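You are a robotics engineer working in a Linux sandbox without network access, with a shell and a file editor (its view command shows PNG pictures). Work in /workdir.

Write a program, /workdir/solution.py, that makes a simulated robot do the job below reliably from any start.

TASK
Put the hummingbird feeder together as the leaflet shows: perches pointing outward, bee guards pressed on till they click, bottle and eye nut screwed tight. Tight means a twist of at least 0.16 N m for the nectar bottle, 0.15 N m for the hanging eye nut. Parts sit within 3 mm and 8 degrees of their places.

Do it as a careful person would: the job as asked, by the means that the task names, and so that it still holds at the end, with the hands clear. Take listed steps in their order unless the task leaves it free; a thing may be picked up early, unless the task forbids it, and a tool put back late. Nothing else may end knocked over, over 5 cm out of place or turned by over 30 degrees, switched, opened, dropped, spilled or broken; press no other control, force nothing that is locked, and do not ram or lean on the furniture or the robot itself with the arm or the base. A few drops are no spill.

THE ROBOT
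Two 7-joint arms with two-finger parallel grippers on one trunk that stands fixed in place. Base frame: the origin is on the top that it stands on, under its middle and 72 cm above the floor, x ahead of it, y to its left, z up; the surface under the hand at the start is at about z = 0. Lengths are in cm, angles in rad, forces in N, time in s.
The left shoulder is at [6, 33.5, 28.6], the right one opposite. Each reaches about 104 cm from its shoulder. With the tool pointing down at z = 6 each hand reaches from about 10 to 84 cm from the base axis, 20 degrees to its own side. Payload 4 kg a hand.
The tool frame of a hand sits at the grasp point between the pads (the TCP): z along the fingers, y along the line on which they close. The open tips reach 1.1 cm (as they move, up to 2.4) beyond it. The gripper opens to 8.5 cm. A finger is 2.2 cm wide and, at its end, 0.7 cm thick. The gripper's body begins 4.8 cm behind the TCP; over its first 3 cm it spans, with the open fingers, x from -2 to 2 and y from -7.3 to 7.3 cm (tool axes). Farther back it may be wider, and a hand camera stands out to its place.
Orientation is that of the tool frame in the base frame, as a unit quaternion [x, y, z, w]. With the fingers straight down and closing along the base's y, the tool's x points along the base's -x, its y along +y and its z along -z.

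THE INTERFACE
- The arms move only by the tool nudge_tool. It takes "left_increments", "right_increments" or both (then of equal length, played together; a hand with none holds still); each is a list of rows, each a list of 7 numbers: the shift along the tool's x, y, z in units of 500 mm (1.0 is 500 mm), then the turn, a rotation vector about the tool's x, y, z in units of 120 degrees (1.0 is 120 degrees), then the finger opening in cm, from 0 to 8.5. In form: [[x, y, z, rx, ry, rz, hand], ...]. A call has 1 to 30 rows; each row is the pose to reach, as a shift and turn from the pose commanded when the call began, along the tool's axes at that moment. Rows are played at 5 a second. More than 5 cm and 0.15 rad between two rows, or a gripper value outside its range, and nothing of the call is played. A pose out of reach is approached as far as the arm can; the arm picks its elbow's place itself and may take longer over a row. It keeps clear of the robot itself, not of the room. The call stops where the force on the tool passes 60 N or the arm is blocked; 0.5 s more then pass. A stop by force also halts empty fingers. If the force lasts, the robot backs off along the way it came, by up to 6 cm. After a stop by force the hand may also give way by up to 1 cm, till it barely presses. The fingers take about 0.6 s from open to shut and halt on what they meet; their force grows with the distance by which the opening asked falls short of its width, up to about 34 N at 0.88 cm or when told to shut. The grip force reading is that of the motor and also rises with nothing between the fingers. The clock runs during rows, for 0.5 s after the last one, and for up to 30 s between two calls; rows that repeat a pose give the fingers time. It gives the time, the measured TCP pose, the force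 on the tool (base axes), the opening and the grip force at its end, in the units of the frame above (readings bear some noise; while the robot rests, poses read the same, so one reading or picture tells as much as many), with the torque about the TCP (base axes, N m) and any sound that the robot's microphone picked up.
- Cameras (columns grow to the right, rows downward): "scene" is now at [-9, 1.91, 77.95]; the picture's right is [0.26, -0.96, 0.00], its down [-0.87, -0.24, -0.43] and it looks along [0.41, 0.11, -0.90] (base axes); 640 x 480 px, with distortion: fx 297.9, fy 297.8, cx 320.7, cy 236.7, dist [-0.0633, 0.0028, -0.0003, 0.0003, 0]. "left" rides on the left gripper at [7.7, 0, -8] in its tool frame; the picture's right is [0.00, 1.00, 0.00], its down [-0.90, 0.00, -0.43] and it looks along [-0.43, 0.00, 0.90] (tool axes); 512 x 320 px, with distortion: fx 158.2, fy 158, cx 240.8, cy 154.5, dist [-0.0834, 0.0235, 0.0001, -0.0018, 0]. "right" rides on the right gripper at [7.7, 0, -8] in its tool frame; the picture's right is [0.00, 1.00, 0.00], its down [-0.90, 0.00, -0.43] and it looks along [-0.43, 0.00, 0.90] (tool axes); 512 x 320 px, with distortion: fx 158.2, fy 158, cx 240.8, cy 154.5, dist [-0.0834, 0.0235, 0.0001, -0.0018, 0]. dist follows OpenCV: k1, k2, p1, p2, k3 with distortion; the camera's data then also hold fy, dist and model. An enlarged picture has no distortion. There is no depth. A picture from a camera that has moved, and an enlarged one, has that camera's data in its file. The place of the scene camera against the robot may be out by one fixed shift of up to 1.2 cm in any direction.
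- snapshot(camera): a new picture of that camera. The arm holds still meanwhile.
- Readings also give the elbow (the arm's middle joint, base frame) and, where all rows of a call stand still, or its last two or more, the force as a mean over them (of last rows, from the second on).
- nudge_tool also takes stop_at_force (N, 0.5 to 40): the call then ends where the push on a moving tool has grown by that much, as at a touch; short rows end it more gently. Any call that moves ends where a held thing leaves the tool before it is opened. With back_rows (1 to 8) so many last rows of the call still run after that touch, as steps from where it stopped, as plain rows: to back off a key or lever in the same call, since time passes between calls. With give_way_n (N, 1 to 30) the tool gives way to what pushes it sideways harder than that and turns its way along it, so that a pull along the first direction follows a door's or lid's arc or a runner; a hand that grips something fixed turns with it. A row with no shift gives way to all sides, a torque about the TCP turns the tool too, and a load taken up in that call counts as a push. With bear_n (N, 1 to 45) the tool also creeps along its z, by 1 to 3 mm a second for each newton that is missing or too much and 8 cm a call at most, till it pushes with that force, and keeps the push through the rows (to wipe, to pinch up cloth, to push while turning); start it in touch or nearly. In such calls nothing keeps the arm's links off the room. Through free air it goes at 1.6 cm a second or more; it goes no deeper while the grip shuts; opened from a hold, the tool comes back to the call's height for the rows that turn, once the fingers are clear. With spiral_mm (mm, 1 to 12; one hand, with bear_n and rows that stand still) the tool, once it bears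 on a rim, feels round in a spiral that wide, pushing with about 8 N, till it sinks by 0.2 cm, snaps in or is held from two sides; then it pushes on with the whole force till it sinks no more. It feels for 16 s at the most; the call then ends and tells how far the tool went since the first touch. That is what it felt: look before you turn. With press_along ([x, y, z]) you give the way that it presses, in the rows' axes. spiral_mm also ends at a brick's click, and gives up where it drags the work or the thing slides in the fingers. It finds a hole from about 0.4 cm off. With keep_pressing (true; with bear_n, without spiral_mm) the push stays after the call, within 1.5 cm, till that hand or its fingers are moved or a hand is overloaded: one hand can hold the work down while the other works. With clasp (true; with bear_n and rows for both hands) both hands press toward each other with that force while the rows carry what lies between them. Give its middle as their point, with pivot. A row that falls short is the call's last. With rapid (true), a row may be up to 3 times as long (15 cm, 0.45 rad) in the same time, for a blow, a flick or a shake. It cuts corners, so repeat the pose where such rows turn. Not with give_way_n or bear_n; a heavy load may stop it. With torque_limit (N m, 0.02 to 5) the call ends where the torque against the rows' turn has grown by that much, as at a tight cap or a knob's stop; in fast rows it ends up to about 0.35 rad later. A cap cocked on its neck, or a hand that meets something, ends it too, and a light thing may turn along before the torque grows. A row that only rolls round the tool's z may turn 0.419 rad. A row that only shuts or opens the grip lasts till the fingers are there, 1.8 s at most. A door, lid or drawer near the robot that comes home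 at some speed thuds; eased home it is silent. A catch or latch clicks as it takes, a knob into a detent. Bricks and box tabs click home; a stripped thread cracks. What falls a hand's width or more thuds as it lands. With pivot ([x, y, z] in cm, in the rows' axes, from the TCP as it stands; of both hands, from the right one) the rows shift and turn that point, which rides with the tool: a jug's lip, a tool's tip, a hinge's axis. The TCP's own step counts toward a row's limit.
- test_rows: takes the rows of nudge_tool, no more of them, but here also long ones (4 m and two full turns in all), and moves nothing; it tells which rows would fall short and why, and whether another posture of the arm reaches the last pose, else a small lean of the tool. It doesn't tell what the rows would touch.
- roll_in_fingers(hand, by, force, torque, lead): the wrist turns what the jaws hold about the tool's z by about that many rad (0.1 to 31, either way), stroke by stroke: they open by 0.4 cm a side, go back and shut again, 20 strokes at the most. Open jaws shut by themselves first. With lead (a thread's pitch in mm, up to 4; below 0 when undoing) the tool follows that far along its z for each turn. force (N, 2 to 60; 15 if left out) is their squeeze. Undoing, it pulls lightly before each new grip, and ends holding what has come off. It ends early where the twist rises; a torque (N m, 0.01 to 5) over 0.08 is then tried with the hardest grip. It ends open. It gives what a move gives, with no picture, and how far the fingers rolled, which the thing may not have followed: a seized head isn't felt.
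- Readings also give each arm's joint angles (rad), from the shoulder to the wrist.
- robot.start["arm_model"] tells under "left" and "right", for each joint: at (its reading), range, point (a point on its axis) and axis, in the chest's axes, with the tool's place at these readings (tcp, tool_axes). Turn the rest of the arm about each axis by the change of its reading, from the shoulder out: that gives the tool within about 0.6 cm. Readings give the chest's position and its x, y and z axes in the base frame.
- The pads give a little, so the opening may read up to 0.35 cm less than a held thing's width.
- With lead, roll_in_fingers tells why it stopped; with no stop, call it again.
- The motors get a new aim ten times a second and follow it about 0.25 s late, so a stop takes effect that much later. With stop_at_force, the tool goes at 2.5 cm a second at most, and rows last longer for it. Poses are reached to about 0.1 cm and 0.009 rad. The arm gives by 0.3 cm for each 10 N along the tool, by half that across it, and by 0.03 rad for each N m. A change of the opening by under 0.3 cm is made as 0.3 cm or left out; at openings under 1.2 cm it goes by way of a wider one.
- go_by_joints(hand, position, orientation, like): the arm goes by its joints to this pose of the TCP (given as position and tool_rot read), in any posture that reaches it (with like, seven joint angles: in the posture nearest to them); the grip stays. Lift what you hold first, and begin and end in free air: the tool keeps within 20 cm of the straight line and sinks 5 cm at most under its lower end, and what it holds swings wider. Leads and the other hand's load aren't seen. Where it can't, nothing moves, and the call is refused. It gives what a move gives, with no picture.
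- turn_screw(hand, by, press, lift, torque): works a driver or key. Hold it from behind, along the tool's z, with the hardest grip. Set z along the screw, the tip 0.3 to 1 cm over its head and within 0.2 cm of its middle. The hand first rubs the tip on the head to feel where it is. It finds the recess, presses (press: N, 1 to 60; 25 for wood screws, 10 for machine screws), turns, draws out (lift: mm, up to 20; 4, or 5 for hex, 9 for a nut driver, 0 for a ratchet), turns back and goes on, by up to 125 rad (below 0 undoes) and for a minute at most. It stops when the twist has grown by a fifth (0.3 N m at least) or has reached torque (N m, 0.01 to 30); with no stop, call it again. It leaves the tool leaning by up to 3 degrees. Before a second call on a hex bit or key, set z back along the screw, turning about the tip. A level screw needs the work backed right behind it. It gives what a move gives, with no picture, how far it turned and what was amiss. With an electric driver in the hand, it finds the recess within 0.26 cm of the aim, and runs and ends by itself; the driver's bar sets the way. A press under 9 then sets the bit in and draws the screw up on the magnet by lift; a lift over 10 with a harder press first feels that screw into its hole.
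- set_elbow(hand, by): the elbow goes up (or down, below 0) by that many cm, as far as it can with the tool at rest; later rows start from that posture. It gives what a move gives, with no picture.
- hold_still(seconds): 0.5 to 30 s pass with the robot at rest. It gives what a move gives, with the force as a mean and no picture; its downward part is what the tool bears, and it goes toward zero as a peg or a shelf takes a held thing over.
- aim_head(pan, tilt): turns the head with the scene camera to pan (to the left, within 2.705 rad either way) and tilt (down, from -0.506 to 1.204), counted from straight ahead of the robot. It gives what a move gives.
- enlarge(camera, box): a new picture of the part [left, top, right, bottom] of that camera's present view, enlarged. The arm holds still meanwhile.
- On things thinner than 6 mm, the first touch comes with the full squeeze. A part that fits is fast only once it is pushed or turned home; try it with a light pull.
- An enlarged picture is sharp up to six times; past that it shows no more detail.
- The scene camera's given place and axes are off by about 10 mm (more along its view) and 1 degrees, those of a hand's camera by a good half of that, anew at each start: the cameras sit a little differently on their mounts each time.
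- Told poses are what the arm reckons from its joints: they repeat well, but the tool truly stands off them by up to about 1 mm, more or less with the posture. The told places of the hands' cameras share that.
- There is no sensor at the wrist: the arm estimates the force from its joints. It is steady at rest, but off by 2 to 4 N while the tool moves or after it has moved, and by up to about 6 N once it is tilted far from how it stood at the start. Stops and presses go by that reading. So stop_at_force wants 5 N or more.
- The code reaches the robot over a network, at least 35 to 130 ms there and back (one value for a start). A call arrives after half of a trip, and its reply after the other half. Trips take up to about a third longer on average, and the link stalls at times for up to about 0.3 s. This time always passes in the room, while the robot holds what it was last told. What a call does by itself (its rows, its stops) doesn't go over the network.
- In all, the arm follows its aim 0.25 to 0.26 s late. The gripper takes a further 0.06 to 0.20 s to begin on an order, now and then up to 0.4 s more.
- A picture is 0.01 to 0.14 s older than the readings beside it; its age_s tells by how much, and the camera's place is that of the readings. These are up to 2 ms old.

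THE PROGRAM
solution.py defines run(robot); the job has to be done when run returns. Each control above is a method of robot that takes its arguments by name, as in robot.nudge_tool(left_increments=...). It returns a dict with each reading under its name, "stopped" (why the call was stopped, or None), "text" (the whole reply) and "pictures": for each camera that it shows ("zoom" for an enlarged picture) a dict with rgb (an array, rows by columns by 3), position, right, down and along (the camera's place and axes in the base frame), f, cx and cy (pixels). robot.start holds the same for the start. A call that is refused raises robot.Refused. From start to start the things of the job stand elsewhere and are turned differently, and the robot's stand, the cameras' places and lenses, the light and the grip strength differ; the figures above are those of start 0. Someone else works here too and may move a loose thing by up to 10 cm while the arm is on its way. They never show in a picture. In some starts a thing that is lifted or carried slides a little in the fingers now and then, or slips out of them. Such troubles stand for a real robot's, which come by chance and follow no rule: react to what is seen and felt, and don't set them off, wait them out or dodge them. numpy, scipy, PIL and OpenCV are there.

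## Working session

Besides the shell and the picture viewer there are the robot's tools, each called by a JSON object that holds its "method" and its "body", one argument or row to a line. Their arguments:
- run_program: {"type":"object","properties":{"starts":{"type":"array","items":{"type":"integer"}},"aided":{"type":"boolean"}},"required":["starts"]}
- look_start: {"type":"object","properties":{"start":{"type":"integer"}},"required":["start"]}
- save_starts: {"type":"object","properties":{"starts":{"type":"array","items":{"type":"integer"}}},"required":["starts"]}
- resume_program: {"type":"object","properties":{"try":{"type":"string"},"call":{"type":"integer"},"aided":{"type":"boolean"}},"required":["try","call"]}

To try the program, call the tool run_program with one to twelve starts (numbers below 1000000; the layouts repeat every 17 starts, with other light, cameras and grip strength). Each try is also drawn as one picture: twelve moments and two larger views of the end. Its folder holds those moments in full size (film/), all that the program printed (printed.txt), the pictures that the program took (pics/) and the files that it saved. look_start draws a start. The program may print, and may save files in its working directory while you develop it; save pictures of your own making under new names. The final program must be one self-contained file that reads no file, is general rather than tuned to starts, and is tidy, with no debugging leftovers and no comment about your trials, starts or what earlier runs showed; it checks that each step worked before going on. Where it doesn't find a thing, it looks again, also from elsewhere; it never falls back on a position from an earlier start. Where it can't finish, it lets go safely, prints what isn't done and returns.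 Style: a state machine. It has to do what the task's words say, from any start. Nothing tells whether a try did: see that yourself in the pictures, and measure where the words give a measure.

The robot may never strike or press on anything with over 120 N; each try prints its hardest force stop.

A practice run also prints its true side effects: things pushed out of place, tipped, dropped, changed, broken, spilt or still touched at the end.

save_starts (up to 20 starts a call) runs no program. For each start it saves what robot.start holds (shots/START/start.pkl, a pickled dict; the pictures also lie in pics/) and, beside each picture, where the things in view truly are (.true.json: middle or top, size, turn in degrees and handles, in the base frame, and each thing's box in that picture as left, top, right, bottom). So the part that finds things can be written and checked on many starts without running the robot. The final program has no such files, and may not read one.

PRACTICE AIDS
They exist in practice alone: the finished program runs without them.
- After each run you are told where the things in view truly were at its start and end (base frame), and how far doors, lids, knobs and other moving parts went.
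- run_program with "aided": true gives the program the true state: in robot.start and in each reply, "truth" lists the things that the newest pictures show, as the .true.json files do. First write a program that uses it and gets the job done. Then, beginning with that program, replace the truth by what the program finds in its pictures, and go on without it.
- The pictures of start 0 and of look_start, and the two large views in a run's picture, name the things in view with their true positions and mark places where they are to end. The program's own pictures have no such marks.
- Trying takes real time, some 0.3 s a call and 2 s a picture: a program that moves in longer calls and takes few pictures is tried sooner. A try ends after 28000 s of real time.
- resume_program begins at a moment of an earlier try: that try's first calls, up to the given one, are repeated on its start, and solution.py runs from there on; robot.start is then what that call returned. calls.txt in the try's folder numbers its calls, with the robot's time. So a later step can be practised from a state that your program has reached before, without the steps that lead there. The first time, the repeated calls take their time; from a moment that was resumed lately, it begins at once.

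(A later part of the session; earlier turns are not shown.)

```bash
cd /workdir && ls && wc -l src/*.py && cat build.py && cat tmp/x3.py && cat tmp/devtail.py
```

```text
build.py
dev.py
ed.py
explib.py
lg.py
mont.py
off.py
pics
runs
shots
solution.py
src
start0
tmp
vm.py
   123 src/a_frames.py
   104 src/b_solids.py
   188 src/c_parts.py
   176 src/d_kin.py
   395 src/e_vision.py
   315 src/f_finding.py
   170 src/g_robot.py
   176 src/h_world.py
   331 src/i_plan.py
   498 src/j_job.py
  2476 total
"""build.py [final] [extra files...] [resume RUN CP]"""
import sys,pickle,base64,zlib
from dev import source
a=sys.argv[1:]; s=source()
if 'final' not in a:
    s+=open('tmp/devtail.py').read()
    for f in a:
        if f.endswith('.py'): s+='\n'+open(f).read()
    if 'resume' in a:
        i=a.index('resume'); n,name,b=pickle.load(open(f'runs/{a[i+1]}/log.pkl','rb'))[1][int(a[i+2])]
        s+=f'\nRESUME=({n},{name!r},{base64.b64encode(zlib.compress(b))!r})\n'; print('resume at call',n,name)
compile(s,'solution.py','exec'); open('solution.py','w').write(s); print(len(s.splitlines()),'lines')
def setup(job):
    job.todo=[(st,se) for st in STEPS for se in st.seats[:1]]
def twist(self,arm,axis,span):
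    rd(arm,'shut'); p0=arm.pose; T0=arm.read('ft_torque')[2]
    r=arm.bear(11,arm.orbit(axis,span),torque_limit=0.1); rd(arm,f'stroke {-rotvec(arm.pose[:3,:3]@p0[:3,:3].T)[2]%(2*PI):.2f} of {span:.2f}')
    if not r['stopped']: return False
    self.body.rest(); rd(arm,'rest'); arm.photograph(self.world.basin.middle,11)
    y0=heading(self.world.basin.pose)
    for k in range(14):
        if arm.q[6]>2.9: return False
        p0=arm.pose; arm.bear(11,[turn_about(-Z*0.06,axis)@p0]*3,keep_pressing=True); rd(arm,'more')
        if k%3==2:
            self.world.track_feeder(arm.photograph(self.world.basin.middle,11))
            if abs(heading(self.world.basin.pose)-y0)>0.05: break
        if abs(arm.read('ft_torque')[2]-T0)>0.55: break
    return abs(arm.read('ft_torque')[2]-T0)>0.12
Job.twist=twist


# ================================================================ DEV HARNESS
import time, pickle, io, sys, traceback, base64, zlib
np.set_printoptions(precision=2,suppress=True,linewidth=200)
KINDS={k.name:k for k in (*BY_SIZE,BASIN,LEAFLET,TABLE)}
class Pk(pickle.Pickler):
    def persistent_id(s,o):
        if isinstance(o,Kind): return ('kind',o.name)
        if isinstance(o,Step): return ('step',o.kind.name)
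        if isinstance(o,Solid):
            for k in KINDS.values():
                if k.solid is o: return ('solid',k.name)
        if isinstance(o,(Spy,View)): return ('none',0)
        if isinstance(o,type) and o.__name__ in ('Job','Body','Arm','World','Pilot','Thing','Eye','Chain','Plan','Goal','Visit'): return ('cls',o.__name__)
class Up(pickle.Unpickler):
    def persistent_load(s,p):
        t,n=p
        return {'kind':lambda:KINDS[n],'solid':lambda:KINDS[n].solid,'step':lambda:[x for x in STEPS if x.kind.name==n][0],'none':lambda:None,'cls':lambda:globals()[n]}[t]()
def dumps(job):
    job.body.reading={k:v for k,v in job.body.reading.items() if k not in('pictures','arm_model','truth')}
    f=io.BytesIO(); Pk(f).dump(job); return f.getvalue()
def loads(b): return Up(io.BytesIO(b)).load()
class D: job=None; pending=[]; out=None; n=0; log=[]; cps=[]; draw=True
def say(*a):
    print(*[f'{x:.2f}' if isinstance(x,(float,np.floating)) else x for x in a],file=D.out); D.out.flush()
def overlay(view,things):
    im=view.rgb[:,:,::-1].clip(0,255).astype(np.uint8).copy()
    for b in things:
        if view.local(b.middle)[2]<2 or not view.shows(view.project(b.middle),-b.solid.radius*view.scale(b.middle)): continue
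        o=Outline(view,b,[c for c in things if c is not b],500)
        if not len(o.points): continue
        px=o.locate()[1]
        for (x,y),r in zip(np.rint(px).astype(int),o.rim): im[y,x]=(255,0,255) if r else (255,120,0)
        cv2.putText(im,f'{b.kind.name.split()[-1][:2]}{b.score*100:.0f}',tuple(np.clip(px.max(0),10,view.size-[35,3]).astype(int).tolist()),0,.38,(255,0,0),1)
    return im
def flush():
    while D.pending and D.draw:
        n,v=D.pending.pop(0); j=D.job
        try:
            im=overlay(v,j.world.all_but()+[a.load for a in j.body.arms if a.load]+([j.world.table] if j.world.table and not v.screens else []))
            cv2.putText(im,f'{n} {D.state}',(2,12),0,.4,(0,255,255),1); cv2.imwrite(f'v{n:04d}.jpg',im)
        except Exception as e: say('overlay',repr(e))
class Spy:
    def __init__(s,robot): s._r=robot; s.start=robot.start; s.Refused=robot.Refused
    def __getattr__(s,name):
        def f(**k):
            flush()
            try: r=getattr(s._r,name)(**k)
            except s.Refused as e:
                say('  REFUSED',name,str(e)[:300]); D.log.append((D.n,name,k,str(e))); raise
            D.n+=1
            D.log.append((D.n,name,k,{a:({c:{x:y for x,y in p.items() if x!='rgb'} for c,p in b.items()} if a=='pictures' else b) for a,b in r.items() if a!='truth'}))
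            extra={a:b for a,b in r.items() if not a.startswith(('left_','right_','left j','right j','chest','head','stopped in')) and a not in('time','text','pictures','stopped','truth')}
            if name!='enlarge' and (r['stopped'] or extra): say('  ',D.n,name,(r['stopped'] or '')[:110],str(extra)[:400] if extra else '')
            return r
        return f
def after(cls,name,fn):
    old=getattr(cls,name)
    def new(*a,**k):
        t=time.process_time(); r=old(*a,**k); fn(r,time.process_time()-t,*a,**k); return r
    setattr(cls,name,new)
def p6(T): return np.r_[T[:3,3],rotvec(T[:3,:3])/DEG]
def att(T): return f'{T[:3,3]} tilt {np.arccos(np.clip(T[2,2],-1,1))/DEG:.0f}'
after(Arm,'photograph',lambda r,t,*a:D.pending.append((D.n,r)))
after(Body,'overview',lambda r,t,*a:D.pending.append((D.n,r)))
after(Pilot,'transfer',lambda r,t,s,arm,part,goal,skip=(),twist=0:say('   transfer',arm.name,'seat' if goal.step else 'aside',len(skip),twist,t,
      r and f'lean {angle(r.pick.tool[:3,2],-Z)/DEG:.0f}>{angle(r.place.tool[:3,2],-Z)/DEG:.0f} w {r.width} open {r.pick.opening:.1f} {r.place.opening:.1f} to {att(r.end)}'))
def wrapd(cls,name,get,label):
    old=getattr(cls,name)
    def new(*a,**k):
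        A=get(*a).copy(); r=old(*a,**k); B=get(*a); say('  ',D.n,name,r,label(A,B,*a)); return r
    setattr(cls,name,new)
dl=lambda A,B:np.r_[B[:3,3]-A[:3,3],rotvec(B[:3,:3]@A[:3,:3].T)/DEG]
wrapd(World,'track',lambda s,v,t,*a:t.pose,lambda A,B,s,v,t,*a:f'{dl(A,B)} z {t.cloud[:,2].min():.2f} s {t.score:.2f}')
wrapd(World,'track_feeder',lambda s,*a:s.basin.pose,lambda A,B,s,*a:f'{dl(A,B)} z {B[2,3]:.2f} s {np.array([t.score for t in s.feeder[:2]])}')
after(World,'refit_feeder',lambda r,t,s,v,o,reach,spread:spread is SLIDING and say('    local',carry(r[0],v.focus[0])-v.focus[0],r[1],r[2]))
def rd(arm,tag):
    say('    ',D.n,tag,'p',arm.pose[:3,3],'q7',arm.q[6],'F',arm.read('contact_force'),'T',np.array2string(arm.read('ft_torque'),precision=3),'w',arm.read('grip_width'))
def dz(arm):
    j=D.job
    if arm.load and j.plan.goal.step and D.state=='insert': return (arm.pose@arm.hold)[:3,3]-j.seat_near(j.plan.end)[:3,3]
_bear=Arm.bear
def bear(s,force,poses=(),**k):
    a=dz(s); r=_bear(s,force,poses,**k)
    if 'spiral_mm' in k: say('    spiral',a,'->',dz(s))
    return r
Arm.bear=bear
_rel=Arm.release
def release(s,o):
    if dz(s) is not None: say('    release at',dz(s))
    _rel(s,o)
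Arm.release=release
_fit=fit
def fit(things,*a,**k):
    _fit(things,*a,**k); D.lastfit=things[0]
after(Job,'is_seated',lambda r,t,s,arm,part:say('  ',D.n,'seated',r,dl(part.pose,part.kind.twin_near(D.lastfit.pose,part.pose)),'s',D.lastfit.score,'seen',D.lastfit.seen))
wrapd(Arm,'measure_load',lambda s,*a:s.hold,lambda A,B,s,*a:f'{dl(A,B)} s {s.load.score:.2f} w {s.read("grip_width")} y {carry(B,s.load.solid.middle)[1]:.2f}')
def state_line(j,name):
    flush(); D.state=name
    D.cps.append((D.n,name,dumps(j)))
    p=j.part
    say(f'[{len(D.cps)-1}] #{D.n} t={j.body.reading["time"]:.0f} cpu={time.process_time():.0f} {name}',f'{p.kind.name} {att(p.pose)} s {p.score:.2f}' if p and name in('look','make_plan') else '')
def save():
    pickle.dump((D.log,D.cps),open('log.pkl','wb'))
def devrun(j,state):
    while state:
        state_line(j,state.__name__)
        if state.__name__=='choose': save()
        try: state=state()
        except Trouble as e:
            say('TROUBLE',e); print('Trouble:',e)
            j.troubles+=1
            state=j.recover if j.troubles<getattr(D,"most",8) else j.give_up
        if hasattr(D,'stop') and state and D.stop(j,state.__name__): break
    state_line(j,'end')
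RESUME=None
def setup(job): pass
def run(robot):
    D.out=open('log.txt','w'); spy=Spy(robot)
    try:
        if RESUME:
            D.n,name,b=RESUME; job=D.job=loads(zlib.decompress(base64.b64decode(b))); job.body.robot=spy; job.body.reading.update(robot.start)
        else:
            job=D.job=Job(spy); name='survey'
        setup(job); devrun(job,getattr(job,name))
    except Exception:
        say(traceback.format_exc()); print(traceback.format_exc()[-600:])
    save()
```

```bash
cd /workdir && cat src/j_job.py
```

```text
# ---------------------------------------------------------------- the job

class Step:
    """A step of the leaflet: the parts' seats in the basin's frame, and how the parts go in.

    entry: how far above its seat a part meets the feeder.
    rest: how far above its seat it stands before it is pressed or screwed home.
    lean: how far the tool may lean there, in degrees.
    wrench: for a screwed part, the height of the finger tips on it and its width there.
    """

    def __init__(self, kind, circle, height, entry, lean, rest=0.0, wrench=None):
        self.kind, self.entry, self.lean, self.rest, self.wrench = kind, entry, lean * DEG, rest, wrench
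        self.seats = [turn(Z * k * FIFTH) @ shift(circle, 0, height) for k in range(kind.count)]


STEPS = (Step(COVER, 0, 2.0, 2.1, 52),
         Step(FLOWER, TUBE_CIRCLE, 2.4, 1.7, 42),
         Step(GUARD, TUBE_CIRCLE, 3.35, 0.85, 52, rest=0.2),
         Step(PERCH, SOCKET_CIRCLE, 1.8, 1.2, 40),
         Step(BOTTLE, 0, 2.0, 1.4, 62, rest=0.7, wrench=(10.7, 5.6)),
         Step(MOAT, 0, 15.4, 3.0, 45),
         Step(NUT, 0, 17.4, 1.0, 12, rest=0.5, wrench=(1.7, 0.47)))


class Job:
    """The state machine. Each state is a method that returns the next one, or None at the end."""

    def __init__(self, robot):
        self.body, self.world = Body(robot), World()
        self.pilot = Pilot(self.body, self.world)
        self.todo = [(step, seat) for step in STEPS for seat in step.seats]
        self.part = self.plan = self.overview = None
        self.errand = self.fast = self.ready = False
        self.count, self.troubles = collections.Counter(), 0
        self.looks = collections.defaultdict(list)

    def run(self, state):
        while state:
            try:
                state = state()
            except Trouble as trouble:
                print("Trouble:", trouble)
                self.troubles += 1
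                state = self.recover if self.troubles < 25 else self.give_up

    def tried(self, what):
        """Counts a try, and tells how many there were since the last part went home."""
        self.count[what] += 1
        return self.count[what]

    @property
    def step(self):
        return self.todo[0][0]

    def seats(self):
        """The empty seats of the present step, in the base frame."""
        return [self.world.basin.pose @ seat for step, seat in self.todo if step is self.step]

    def seat_goal(self):
        return Goal([seat @ twin for seat in self.seats() for twin in self.step.kind.twins], self.step)

    def seat_near(self, pose):
        return self.step.kind.twin_near(min(self.seats(), key=lambda seat: gap(seat, pose)[0]), pose)

    def arms_for(self, *points):
        """The arms, the one that works more easily at the points first."""
        def strain(arm):
            distances = np.array([norm((point - arm.chain.shoulder)[:2]) for point in points])
            return np.sum(np.maximum(np.abs(distances - 49) - 19, 0)) + 0.05 * distances.sum() + 3 * arm.parked

        return sorted(self.body.arms, key=strain)

    def face(self, point, arms, earlier=(), besides=()):
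        """Takes the first of the arms that can do so to a view of a point, and returns it."""
        for arm in arms:
            if self.pilot.face(arm, point, earlier, besides):
                return arm
        raise Trouble(f"no camera gets a view of {point.round()}")

    def looks_at(self, point):
        """The camera poses from which a place was looked at before."""
        return self.looks[tuple(np.rint(point[:2] / 8))]

    def sight_feeder(self, arm):
        """Makes sure of the feeder's pose, looking from elsewhere if need be; tells whether the arm stayed put."""
        basin, others, earlier = self.world.basin, [arm.load] if arm.load else [], []
        if self.world.track_feeder(arm.photograph(basin.middle, 11), others):
            return True
        while not self.world.find_feeder(arm.photograph(basin.middle, 30), others):
            earlier.append(arm.pose @ arm.mount)
            if len(earlier) > 4:
                raise Trouble("the feeder is not to be found")
            self.face(basin.middle + 12 * Z, [arm], earlier, self.world.feeder)
        return not earlier

    # ------------------------------------------------------------ getting to know the table

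    def survey(self):
        """Finds the table, the leaflet, the basin and other large things with the scene camera."""
        for arm in self.body.arms:
            self.pilot.park(arm)
        view = self.overview = self.body.overview(0.3 * np.sin(2 * self.troubles))
        table = find_table(view)
        leaflet = table and find_leaflet(view, table)
        if not leaflet:
            raise Trouble("the table or the leaflet is not in view")
        spots = grid(table.middle, 76, 0.7)
        basin = find_basin(view, spots[on_table(table, spots, 6)], [leaflet])
        if not basin or basin.score < 0.3:
            raise Trouble("the basin is not in view")
        self.world.feeder, self.world.things = [basin], []
        self.world.set_table(table, leaflet, [arm.chain.shoulder for arm in self.body.arms])
        self.world.observe(view, (COVER, BOTTLE, RACK, STAND, MOAT))
        for thing in self.world.all_but():
            thing.doubt = 3.0
        return self.calibrate

    def calibrate(self):
        """Learns how each hand's camera truly sits, from views of the basin."""
        basin, marks = self.world.basin, {thing: thing.middle for thing in self.world.all_but()}
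        for arm in self.arms_for(basin.middle)[::-1]:
            views, poses, arm.eye = [], [], Eye()
            for _ in range(4):
                self.face(basin.middle, [arm], [view.pose for view in views], [basin])
                self.body.rest()
                views.append(arm.photograph(basin.middle, 12.5))
                found = find_basin(views[-1], grid(basin.middle, 6, 0.4))
                if not found:
                    raise Trouble("the basin is no longer where it was")
                fit([found.expect(FREE)], views[-1:], (5, 3, 2, 1.2))
                poses.append(BASIN.twin_near(found.pose, basin.pose))
                basin.pose = shift(*found.middle[:2], 0) @ turn(Z * heading(poses[-1]))
            basin.pose = align_eye(arm.eye, views, poses, BASIN.solid)
            fit([basin.expect(FLAT)], views, (4, 2, 1.2), eyes=[arm.eye])
            if basin.score < 0.35:
                raise Trouble("the views of the basin do not agree")
        basin.doubt = 0.1
        for thing in [thing for thing in self.world.things if thing.kind in (COVER, RACK, STAND, MOAT)]:
            if thing.doubt > 1:
                arm = self.face(thing.middle, self.arms_for(thing.middle), besides=[thing])
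                self.world.observe(arm.photograph(thing.middle, max(thing.solid.radius + 3, 11)), (COVER, BOTTLE, RACK, STAND, MOAT))
        pairs = [(self.overview.project(mark), thing.middle) for thing, mark in marks.items()
                 if thing.doubt < 1 and thing in self.world.all_but()]
        aim_eye(self.overview, *map(np.array, zip(*pairs)))
        return self.take_stock

    def take_stock(self):
        """Finds the loose parts in the scene camera's view, now that the hands have shown how it sits."""
        view, self.overview = self.overview, None
        table = find_table(view)
        leaflet = find_leaflet(view, table) or self.world.of(LEAFLET)[0]
        self.world.set_table(table, leaflet, [arm.chain.shoulder for arm in self.body.arms])
        leaflet.doubt, self.ready = 1.0, True
        self.world.things = [thing for thing in self.world.things if thing.doubt < 2 or thing.kind in FURNITURE]
        self.world.observe(view)
        cells = grid(table.middle, 76, 4)
        self.world.cells = cells[on_table(table, cells, 2)] + 0.5 * Z
        self.world.visits = 0.5 * self.world.in_sight(view, self.world.cells)
        return self.choose

    # ------------------------------------------------------------ one part after the other

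    def choose(self):
        """Picks the next part to work on."""
        if not self.todo:
            return self.finish
        if self.tried("choice") > 80:
            return self.give_up
        known = self.world.of(self.step.kind)
        if not known:
            return self.resurvey if self.tried("search") % 12 == 4 else self.search
        self.part = min(known, key=lambda part: 15 * part.failures + 0.2 * norm(part.middle - self.world.basin.middle)
                        + 4 * self.arms_for(part.middle, self.world.basin.middle)[0].parked - 10 * (part is self.part))
        self.errand = False
        return self.look

    def resurvey(self):
        """Has another look over the whole table."""
        for arm in self.body.arms:
            self.pilot.park(arm)
        self.world.observe(self.body.overview(0.4 * np.sin(2 * self.tried("survey") - 2)))
        return self.choose

    def search(self):
        """Looks for a missing part: at patches of its colour first, then wherever the hands have looked least."""
        world, kind = self.world, self.step.kind
        hints = [(len(self.looks_at(spot)), -k) for k, (hinted, spot) in enumerate(world.hints) if hinted.colour == kind.colour]
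        if hints and min(hints)[0] <= world.visits.min() + 1:
            spot, radius = world.hints.pop(-min(hints)[1])[1], 9
        else:
            closeness = np.exp(-(cdist(world.cells, world.cells) / 9) ** 2)
            spot, radius = world.cells[np.argmax(closeness @ 0.1 ** world.visits)], 13
            world.visits[norm(world.cells - spot) < 7] += 0.3
        self.look_about(spot, radius, self.arms_for(spot), self.looks_at(spot))
        return self.choose

    def look_about(self, point, radius, arms, earlier, besides=()):
        """Brings what is known about a place up to date; returns the arm that looked."""
        arm = self.face(point, arms, earlier, besides)
        self.body.rest()
        view = arm.photograph(point, radius)
        self.looks_at(point).append(view.pose)
        self.world.observe(view)
        return arm

    def look(self):
        """Has a close look at the part and its neighbours, from two sides if its pose is in doubt."""
        part, world, size = self.part, self.world, self.part.solid.radius
        part.doubt = max(part.doubt, 0.4)
        arm = self.look_about(part.middle, max(10, size + 4), self.arms_for(part.middle, world.basin.middle),
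                              self.looks_at(part.middle) * bool(part.failures), [part])
        if part not in world.things:
            return self.choose
        if size < 4:
            first, others = arm.photograph(part.middle, size + 2), neighbours(world.all_but(part), part.middle, 12)
            found = recognise(first, part.kind, part.middle, 0.5, others, [part.pose], 5)
            if found.score > 0.8 * GOOD and (part.kind is PERCH or found.score < 0.65 or not lies_flat(found)):
                self.face(found.middle, [arm], [first.pose], [part])
                self.body.rest()
                second = arm.photograph(found.middle, size + 3)
                found = best_of_both(first, second, found, others)
            if found.score < GOOD:
                world.things.remove(part)
                world.hints.append((part.kind, part.middle))
                return self.choose
            part.pose, part.score, part.doubt = found.pose, found.score, 0.15
        return self.make_plan

    def make_plan(self):
        """Plans to take the part to its seat; failing that, to clear the way or to lay it down more handily."""
        part, pilot, goal = self.part, self.pilot, self.seat_goal()
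        arms = self.arms_for(part.middle, self.world.basin.middle)

        def seat(skip=()):
            return None if self.errand else next(filter(None, (pilot.transfer(arm, part, goal, skip) for arm in arms)), None)

        blockers = self.world.riders(part)
        for attempt in (seat, functools.partial(pilot.set_aside, arms, part)):
            if not blockers:
                self.plan = attempt()
                if self.plan:
                    return self.pick
                bold = attempt(self.world.loose)
                blockers = pilot.in_the_way(bold, part) if bold else []
        part.failures += 1
        if not blockers or self.tried("errand") > 15:
            return self.choose
        self.part = min(blockers, key=lambda thing: thing.failures)
        self.errand = self.part.kind is not self.step.kind
        return self.look

    def pick(self):
        """Goes to the part, makes sure that it is still there, grips it and lifts it."""
        part, plan, arm = self.part, self.plan, self.plan.arm
        arm.grip(plan.pick.opening)
        self.pilot.go(arm, plan.pick.backed)
        self.body.rest()
        planned = part.pose
        there = self.world.track(arm.photograph(part.middle, part.solid.radius + 1), part)
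        if not there or np.greater(gap(planned, part.kind.twin_near(part.pose, planned)), (0.45, 0.2)).any():
            part.failures += 1
            return self.choose if self.tried("pick") > 20 else self.make_plan if there else self.look
        part.pose = part.kind.twin_near(part.pose, planned)
        tool = twisted(part, plan.twist) @ plan.grasp
        tips = moved_balls(tool, finger_balls(plan.width))
        tool = shift(Z * max(0.0, part.cloud[:, 2].min() + 0.1 - (tips[:, 2] - tips[:, 3]).min())) @ tool
        arm.line(tool @ shift(0, 0, -2.5))
        if arm.line(tool, 0.3, stop_at_force=9)["stopped"]:
            arm.line(tool @ shift(0, 0, -BACK))
            raise Trouble(f"the fingers met something on the way to the {part.kind.name}")
        arm.grip(0)
        if not max(plan.width - 0.55, 0.15) < arm.width < plan.width + 0.4:
            arm.grip(plan.pick.opening)
            arm.line(tool @ shift(0, 0, -BACK))
            raise Trouble(f"the grip on the {part.kind.name} is not as planned")
        self.world.things.remove(part)
        arm.take(part, inverse(arm.pose) @ twisted(part, plan.twist))
        self.count["replan"] = 0
        arm.line(shift(Z * LIFT) @ arm.pose)
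        return self.carry

    def carry(self):
        """Takes the part to where it hovers near its goal, and checks the grip on it and the goal."""
        part, plan, arm = self.part, self.plan, self.plan.arm
        arm.check_load()
        self.pilot.go(arm, plan.place.raised)
        self.body.rest()
        arm.check_load()
        view = arm.photograph(carry(arm.pose @ arm.hold, part.solid.middle), part.solid.radius + 1)
        seen = arm.measure_load(view, self.world.all_but())
        if not plan.goal.step:
            return self.set_down
        if not seen:
            self.count["replan"] += 3
            return self.replan
        stayed = self.sight_feeder(arm)
        change = gap(self.seat_near(plan.end) @ inverse(arm.hold), plan.place.tool)
        return self.insert if stayed and np.less(change, (0.7, 0.17)).all() else self.replan

    def replan(self):
        """Plans anew where to take the held part: to a seat if that is still the aim, else to a clear spot."""
        part, plan, arm = self.part, self.plan, self.plan.arm
        part.pose, grasp = plan.pick.tool @ arm.hold, inverse(arm.hold)
        seats = [self.seat_goal()] if self.tried("replan") < 4 and plan.goal.step else []
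        for goal in itertools.chain(seats, self.pilot.resting_places(arm, part)):
            place = self.pilot.placing(arm, part.kind, grasp, plan.width, goal, (), arm.q)
            if place:
                self.plan = Plan(arm, grasp, plan.width, 0.0, goal, plan.pick, place)
                return self.carry
        raise Trouble(f"there is no place for the {part.kind.name}")

    def set_down(self):
        """Lowers the part onto the table and lets go."""
        part, plan, arm = self.part, self.plan, self.plan.arm
        tool = part.kind.lowered(plan.end) @ inverse(arm.hold)
        if (gap(tool, plan.place.tool)[1] > 0.2
                or self.world.clearance(moved_balls(tool, hand_balls(arm.width)), self.body.trunk) < -0.05):
            tool = plan.place.tool
        tips = moved_balls(tool, finger_balls(arm.width))
        height = min(carry(tool @ arm.hold, part.solid.points)[:, 2].min(), (tips[:, 2] - tips[:, 3]).min())
        arm.line(shift(Z * (1.5 - height)) @ tool)
        arm.line(shift(Z * (-0.02 - height)) @ tool, 0.2, stop_at_force=7)
        arm.release(plan.place.opening)
        part.pose, part.doubt, part.failures = part.kind.at_rest(part.pose)[0], 1.0, 0
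        self.world.things.append(part)
        return self.choose

    def aim(self, seat):
        """Measures the held part and the opening below it in one picture; returns the tool's pose for the seat."""
        part, arm, world = self.part, self.plan.arm, self.world
        self.body.rest()
        mouth = seat[:3, 3] + Z * (self.step.entry - 0.5)
        view = arm.photograph(mouth + Z * 1.5, min(part.solid.radius + 2.5, 8))
        arm.measure_load(view, world.all_but(), (0,))
        if part.kind is not COVER:
            motion, score, _ = world.refit_feeder(view.focused(mouth, 2.8), [part], 0.4, SLIDING)
            if score > 0.4:
                seat = motion @ seat
        return seat @ inverse(arm.hold)

    def insert(self):
        """Lowers the part onto its seat, feeling for the opening if it catches, and lets go."""
        part, plan, arm, step = self.part, self.plan, self.plan.arm, self.step
        seat, clicks = self.seat_near(plan.end), self.body.clicks
        for spiral in (3, 4, 5):
            arm.line(shift(Z * (step.entry + 2.5)) @ seat @ inverse(arm.hold))
            tool = self.aim(seat)
            caught = tool[2, 3] + min(step.rest + 0.4, (step.rest + step.entry) / 2)
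            arm.line(shift(Z * (step.entry + 0.6)) @ tool, 1.0)
            arm.line(shift(Z * (step.rest - 0.35)) @ tool, 0.15, stop_at_force=7)
            arm.check_load()
            if part.kind is GUARD or arm.pose[2, 3] > caught:
                arm.bear(20 if part.kind is GUARD else 9, spiral_mm=spiral)
            self.fast = self.body.clicks > clicks if part.kind is GUARD else not step.wrench
            if arm.pose[2, 3] < caught or self.body.clicks > clicks:
                arm.release(plan.place.opening)
                part.pose, part.doubt = shift(Z * step.rest * (not self.fast)) @ seat, 0.1
                self.world.feeder.append(part)
                return self.verify
            arm.line(shift(Z * (step.entry + 1)) @ arm.pose, 0.7)
            arm.check_load()
            self.world.track_feeder(arm.photograph(self.world.basin.middle, 11), [part])
            seat = self.seat_near(seat)
        self.count["replan"] += 3
        raise Trouble(f"the {part.kind.name} does not go onto its seat")

    def verify(self):
        """Checks in a picture that the part is on its seat, and goes on to fasten it if it needs that."""
        part, world = self.part, self.world
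        arm = next(arm for arm in self.body.arms if not arm.parked)
        self.body.rest()
        self.sight_feeder(arm)
        if not self.is_seated(arm, part) and not self.is_seated(self.face(part.middle, [arm], [arm.pose @ arm.mount], world.feeder), part):
            return self.reject
        if not self.fast:
            return self.screw if self.step.wrench else self.press
        self.todo.pop(int(np.argmin([gap(seat, part.pose)[0] for seat in self.seats()])))
        self.count.clear()
        self.part = None
        return self.choose

    def is_seated(self, arm, part):
        """Whether a picture shows a part of the feeder where it should be."""
        view = arm.photograph(part.middle, part.solid.radius + 1.5)
        trial, others = Thing(part.kind, part.pose), self.world.all_but(part)
        view = view.around(part.middle, part.solid.radius + 1, 60 / part.solid.radius + 10)
        slide(view, trial, 0.3, others)
        fit([trial.expect(SNUG)], [view], reaches_for(view, trial, 0.2), others)
        distance, twist = gap(part.kind.twin_near(trial.pose, part.pose), part.pose)
        return trial.score > 0.4 and trial.seen > 0.25 and distance < 0.4 and twist < 7 * DEG

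    def reject(self):
        """Counts a part that is not properly on its seat among the loose ones again."""
        part = self.part
        self.world.feeder.remove(part)
        self.world.things.append(part)
        self.world.hints.append((part.kind, part.middle))
        part.doubt, part.failures = 1.0, part.failures + 1
        return self.look

    def press(self):
        """Pushes a bee guard home with the shut finger tips."""
        part, clicks = self.part, self.body.clicks
        if self.tried("press") % 3 == 0:
            return self.reject
        top = shift(part.pose[:3, 3] + Z * (part.solid.high[2] + tip_reach(0)))
        arm, tool = self.pilot.stand_over(self.arms_for(part.middle), [top @ pointing(k * PI / 4) for k in range(8)], 0, [part], 4)
        self.body.rest()
        before = part.middle
        self.world.track_feeder(arm.photograph(self.world.basin.middle, 11))
        tool = shift(part.middle - before) @ tool
        arm.line(shift(Z * 0.6) @ tool, 1.0)
        arm.bear(28, [arm.pose] * 12)
        arm.line(shift(Z * BACK) @ tool)
        arm.grip(3)
        self.fast = self.body.clicks > clicks
        part.pose = shift(-Z * self.step.rest * self.fast) @ part.pose
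        return self.verify

    def screw(self):
        """Turns the part stroke by stroke until it is tight, bearing down so that the feeder stands still."""
        part, world, (tips, width) = self.part, self.world, self.step.wrench
        opening, period = (8.0, 0.15) if part.kind is BOTTLE else (3.6, PI)
        above = shift(0, 0, tips + tip_reach(width)) @ pointing(PI / 2)
        tools = [self.seat_near(part.pose) @ twin @ above for twin in part.kind.twins]
        arm, tool = self.pilot.stand_over(self.arms_for(part.middle), tools, opening, [part], 8, max(period + 0.3, 1.5))
        for stroke in range(16):
            self.body.rest()
            if not self.sight_feeder(arm):
                return self.screw
            axis = part.pose[:3, 3]
            tool = shift(*(axis - tool[:3, 3])[:2], 0) @ tool
            if arm.line(tool, 0.5, stop_at_force=9)["stopped"]:
                arm.line(shift(Z * 8) @ tool)
                raise Trouble(f"the fingers met something on the way to the {part.kind.name}")
            back, ahead = self.pilot.leeway(arm, arm.q, axis, opening, [part])
            back = np.floor(max(back - 0.1, 0) / period) * period
            if back and ahead < 3:
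                arm.glide(arm.orbit(axis, -back, 0.14))
            arm.grip(0)
            gripped, start = abs(arm.width - width) < 0.4, arm.pose
            self.fast = gripped and self.twist(arm, axis, min(ahead + back * (ahead < 3), 4.1))
            arm.grip(opening)
            tool = turn_about(Z * rotvec(arm.pose[:3, :3] @ tool[:3, :3].T)[2], axis) @ tool
            part.pose = turn_about(Z * rotvec(arm.pose[:3, :3] @ start[:3, :3].T)[2], axis) @ part.pose
            if self.fast or not gripped:
                break
        arm.line(shift(Z * 8) @ tool)
        if not self.fast:
            raise Trouble(f"the {part.kind.name} does not get tight")
        part.pose = self.seat_near(part.pose)
        return self.verify

    def recover(self):
        """After trouble: gets the arms clear, and goes on from how things stand."""
        for arm in self.body.arms:
            if arm.lost_load:
                lost, arm.load = arm.load, None
                spot = carry(arm.pose @ arm.hold, lost.solid.middle) * (1, 1, 0) + Z
                self.world.hints.append((lost.kind, spot))
                arm.grip(arm.held_width + 1)
                arm.line(shift(Z * 4) @ arm.pose, stop_at_force=10)
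                self.look_about(spot, 14, [arm, arm.other], ())
                return self.choose
            if self.pilot.room(arm, arm.q[None], arm.width, arm.cargo, other=arm.other.q)[0] < 0:
                arm.line(shift(Z * 4) @ arm.pose, 0.7, stop_at_force=10)
        if not self.ready:
            return self.survey
        if any(arm.load for arm in self.body.arms):
            return self.replan
        if self.part in self.world.feeder:
            return self.verify
        if self.part:
            self.part.failures += 1
        return self.choose

    def finish(self):
        for arm in self.body.arms:
            self.pilot.park(arm)

    def give_up(self):
        """Lets go safely, gets the hands out of the way and tells what is not done."""
        for arm in self.body.arms:
            with contextlib.suppress(Trouble):
                if arm.load:
                    drop = carry(arm.pose @ arm.hold, arm.load.solid.points)[:, 2].min()
                    arm.line(shift(-Z * drop) @ arm.pose, 0.5, stop_at_force=7)
                    arm.release(min(arm.width + 1.5, OPEN))
                self.pilot.park(arm)
        print("Not done:", ", ".join(step.kind.name for step, _ in self.todo))


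def run(robot):
    job = Job(robot)
    job.run(job.survey)
```

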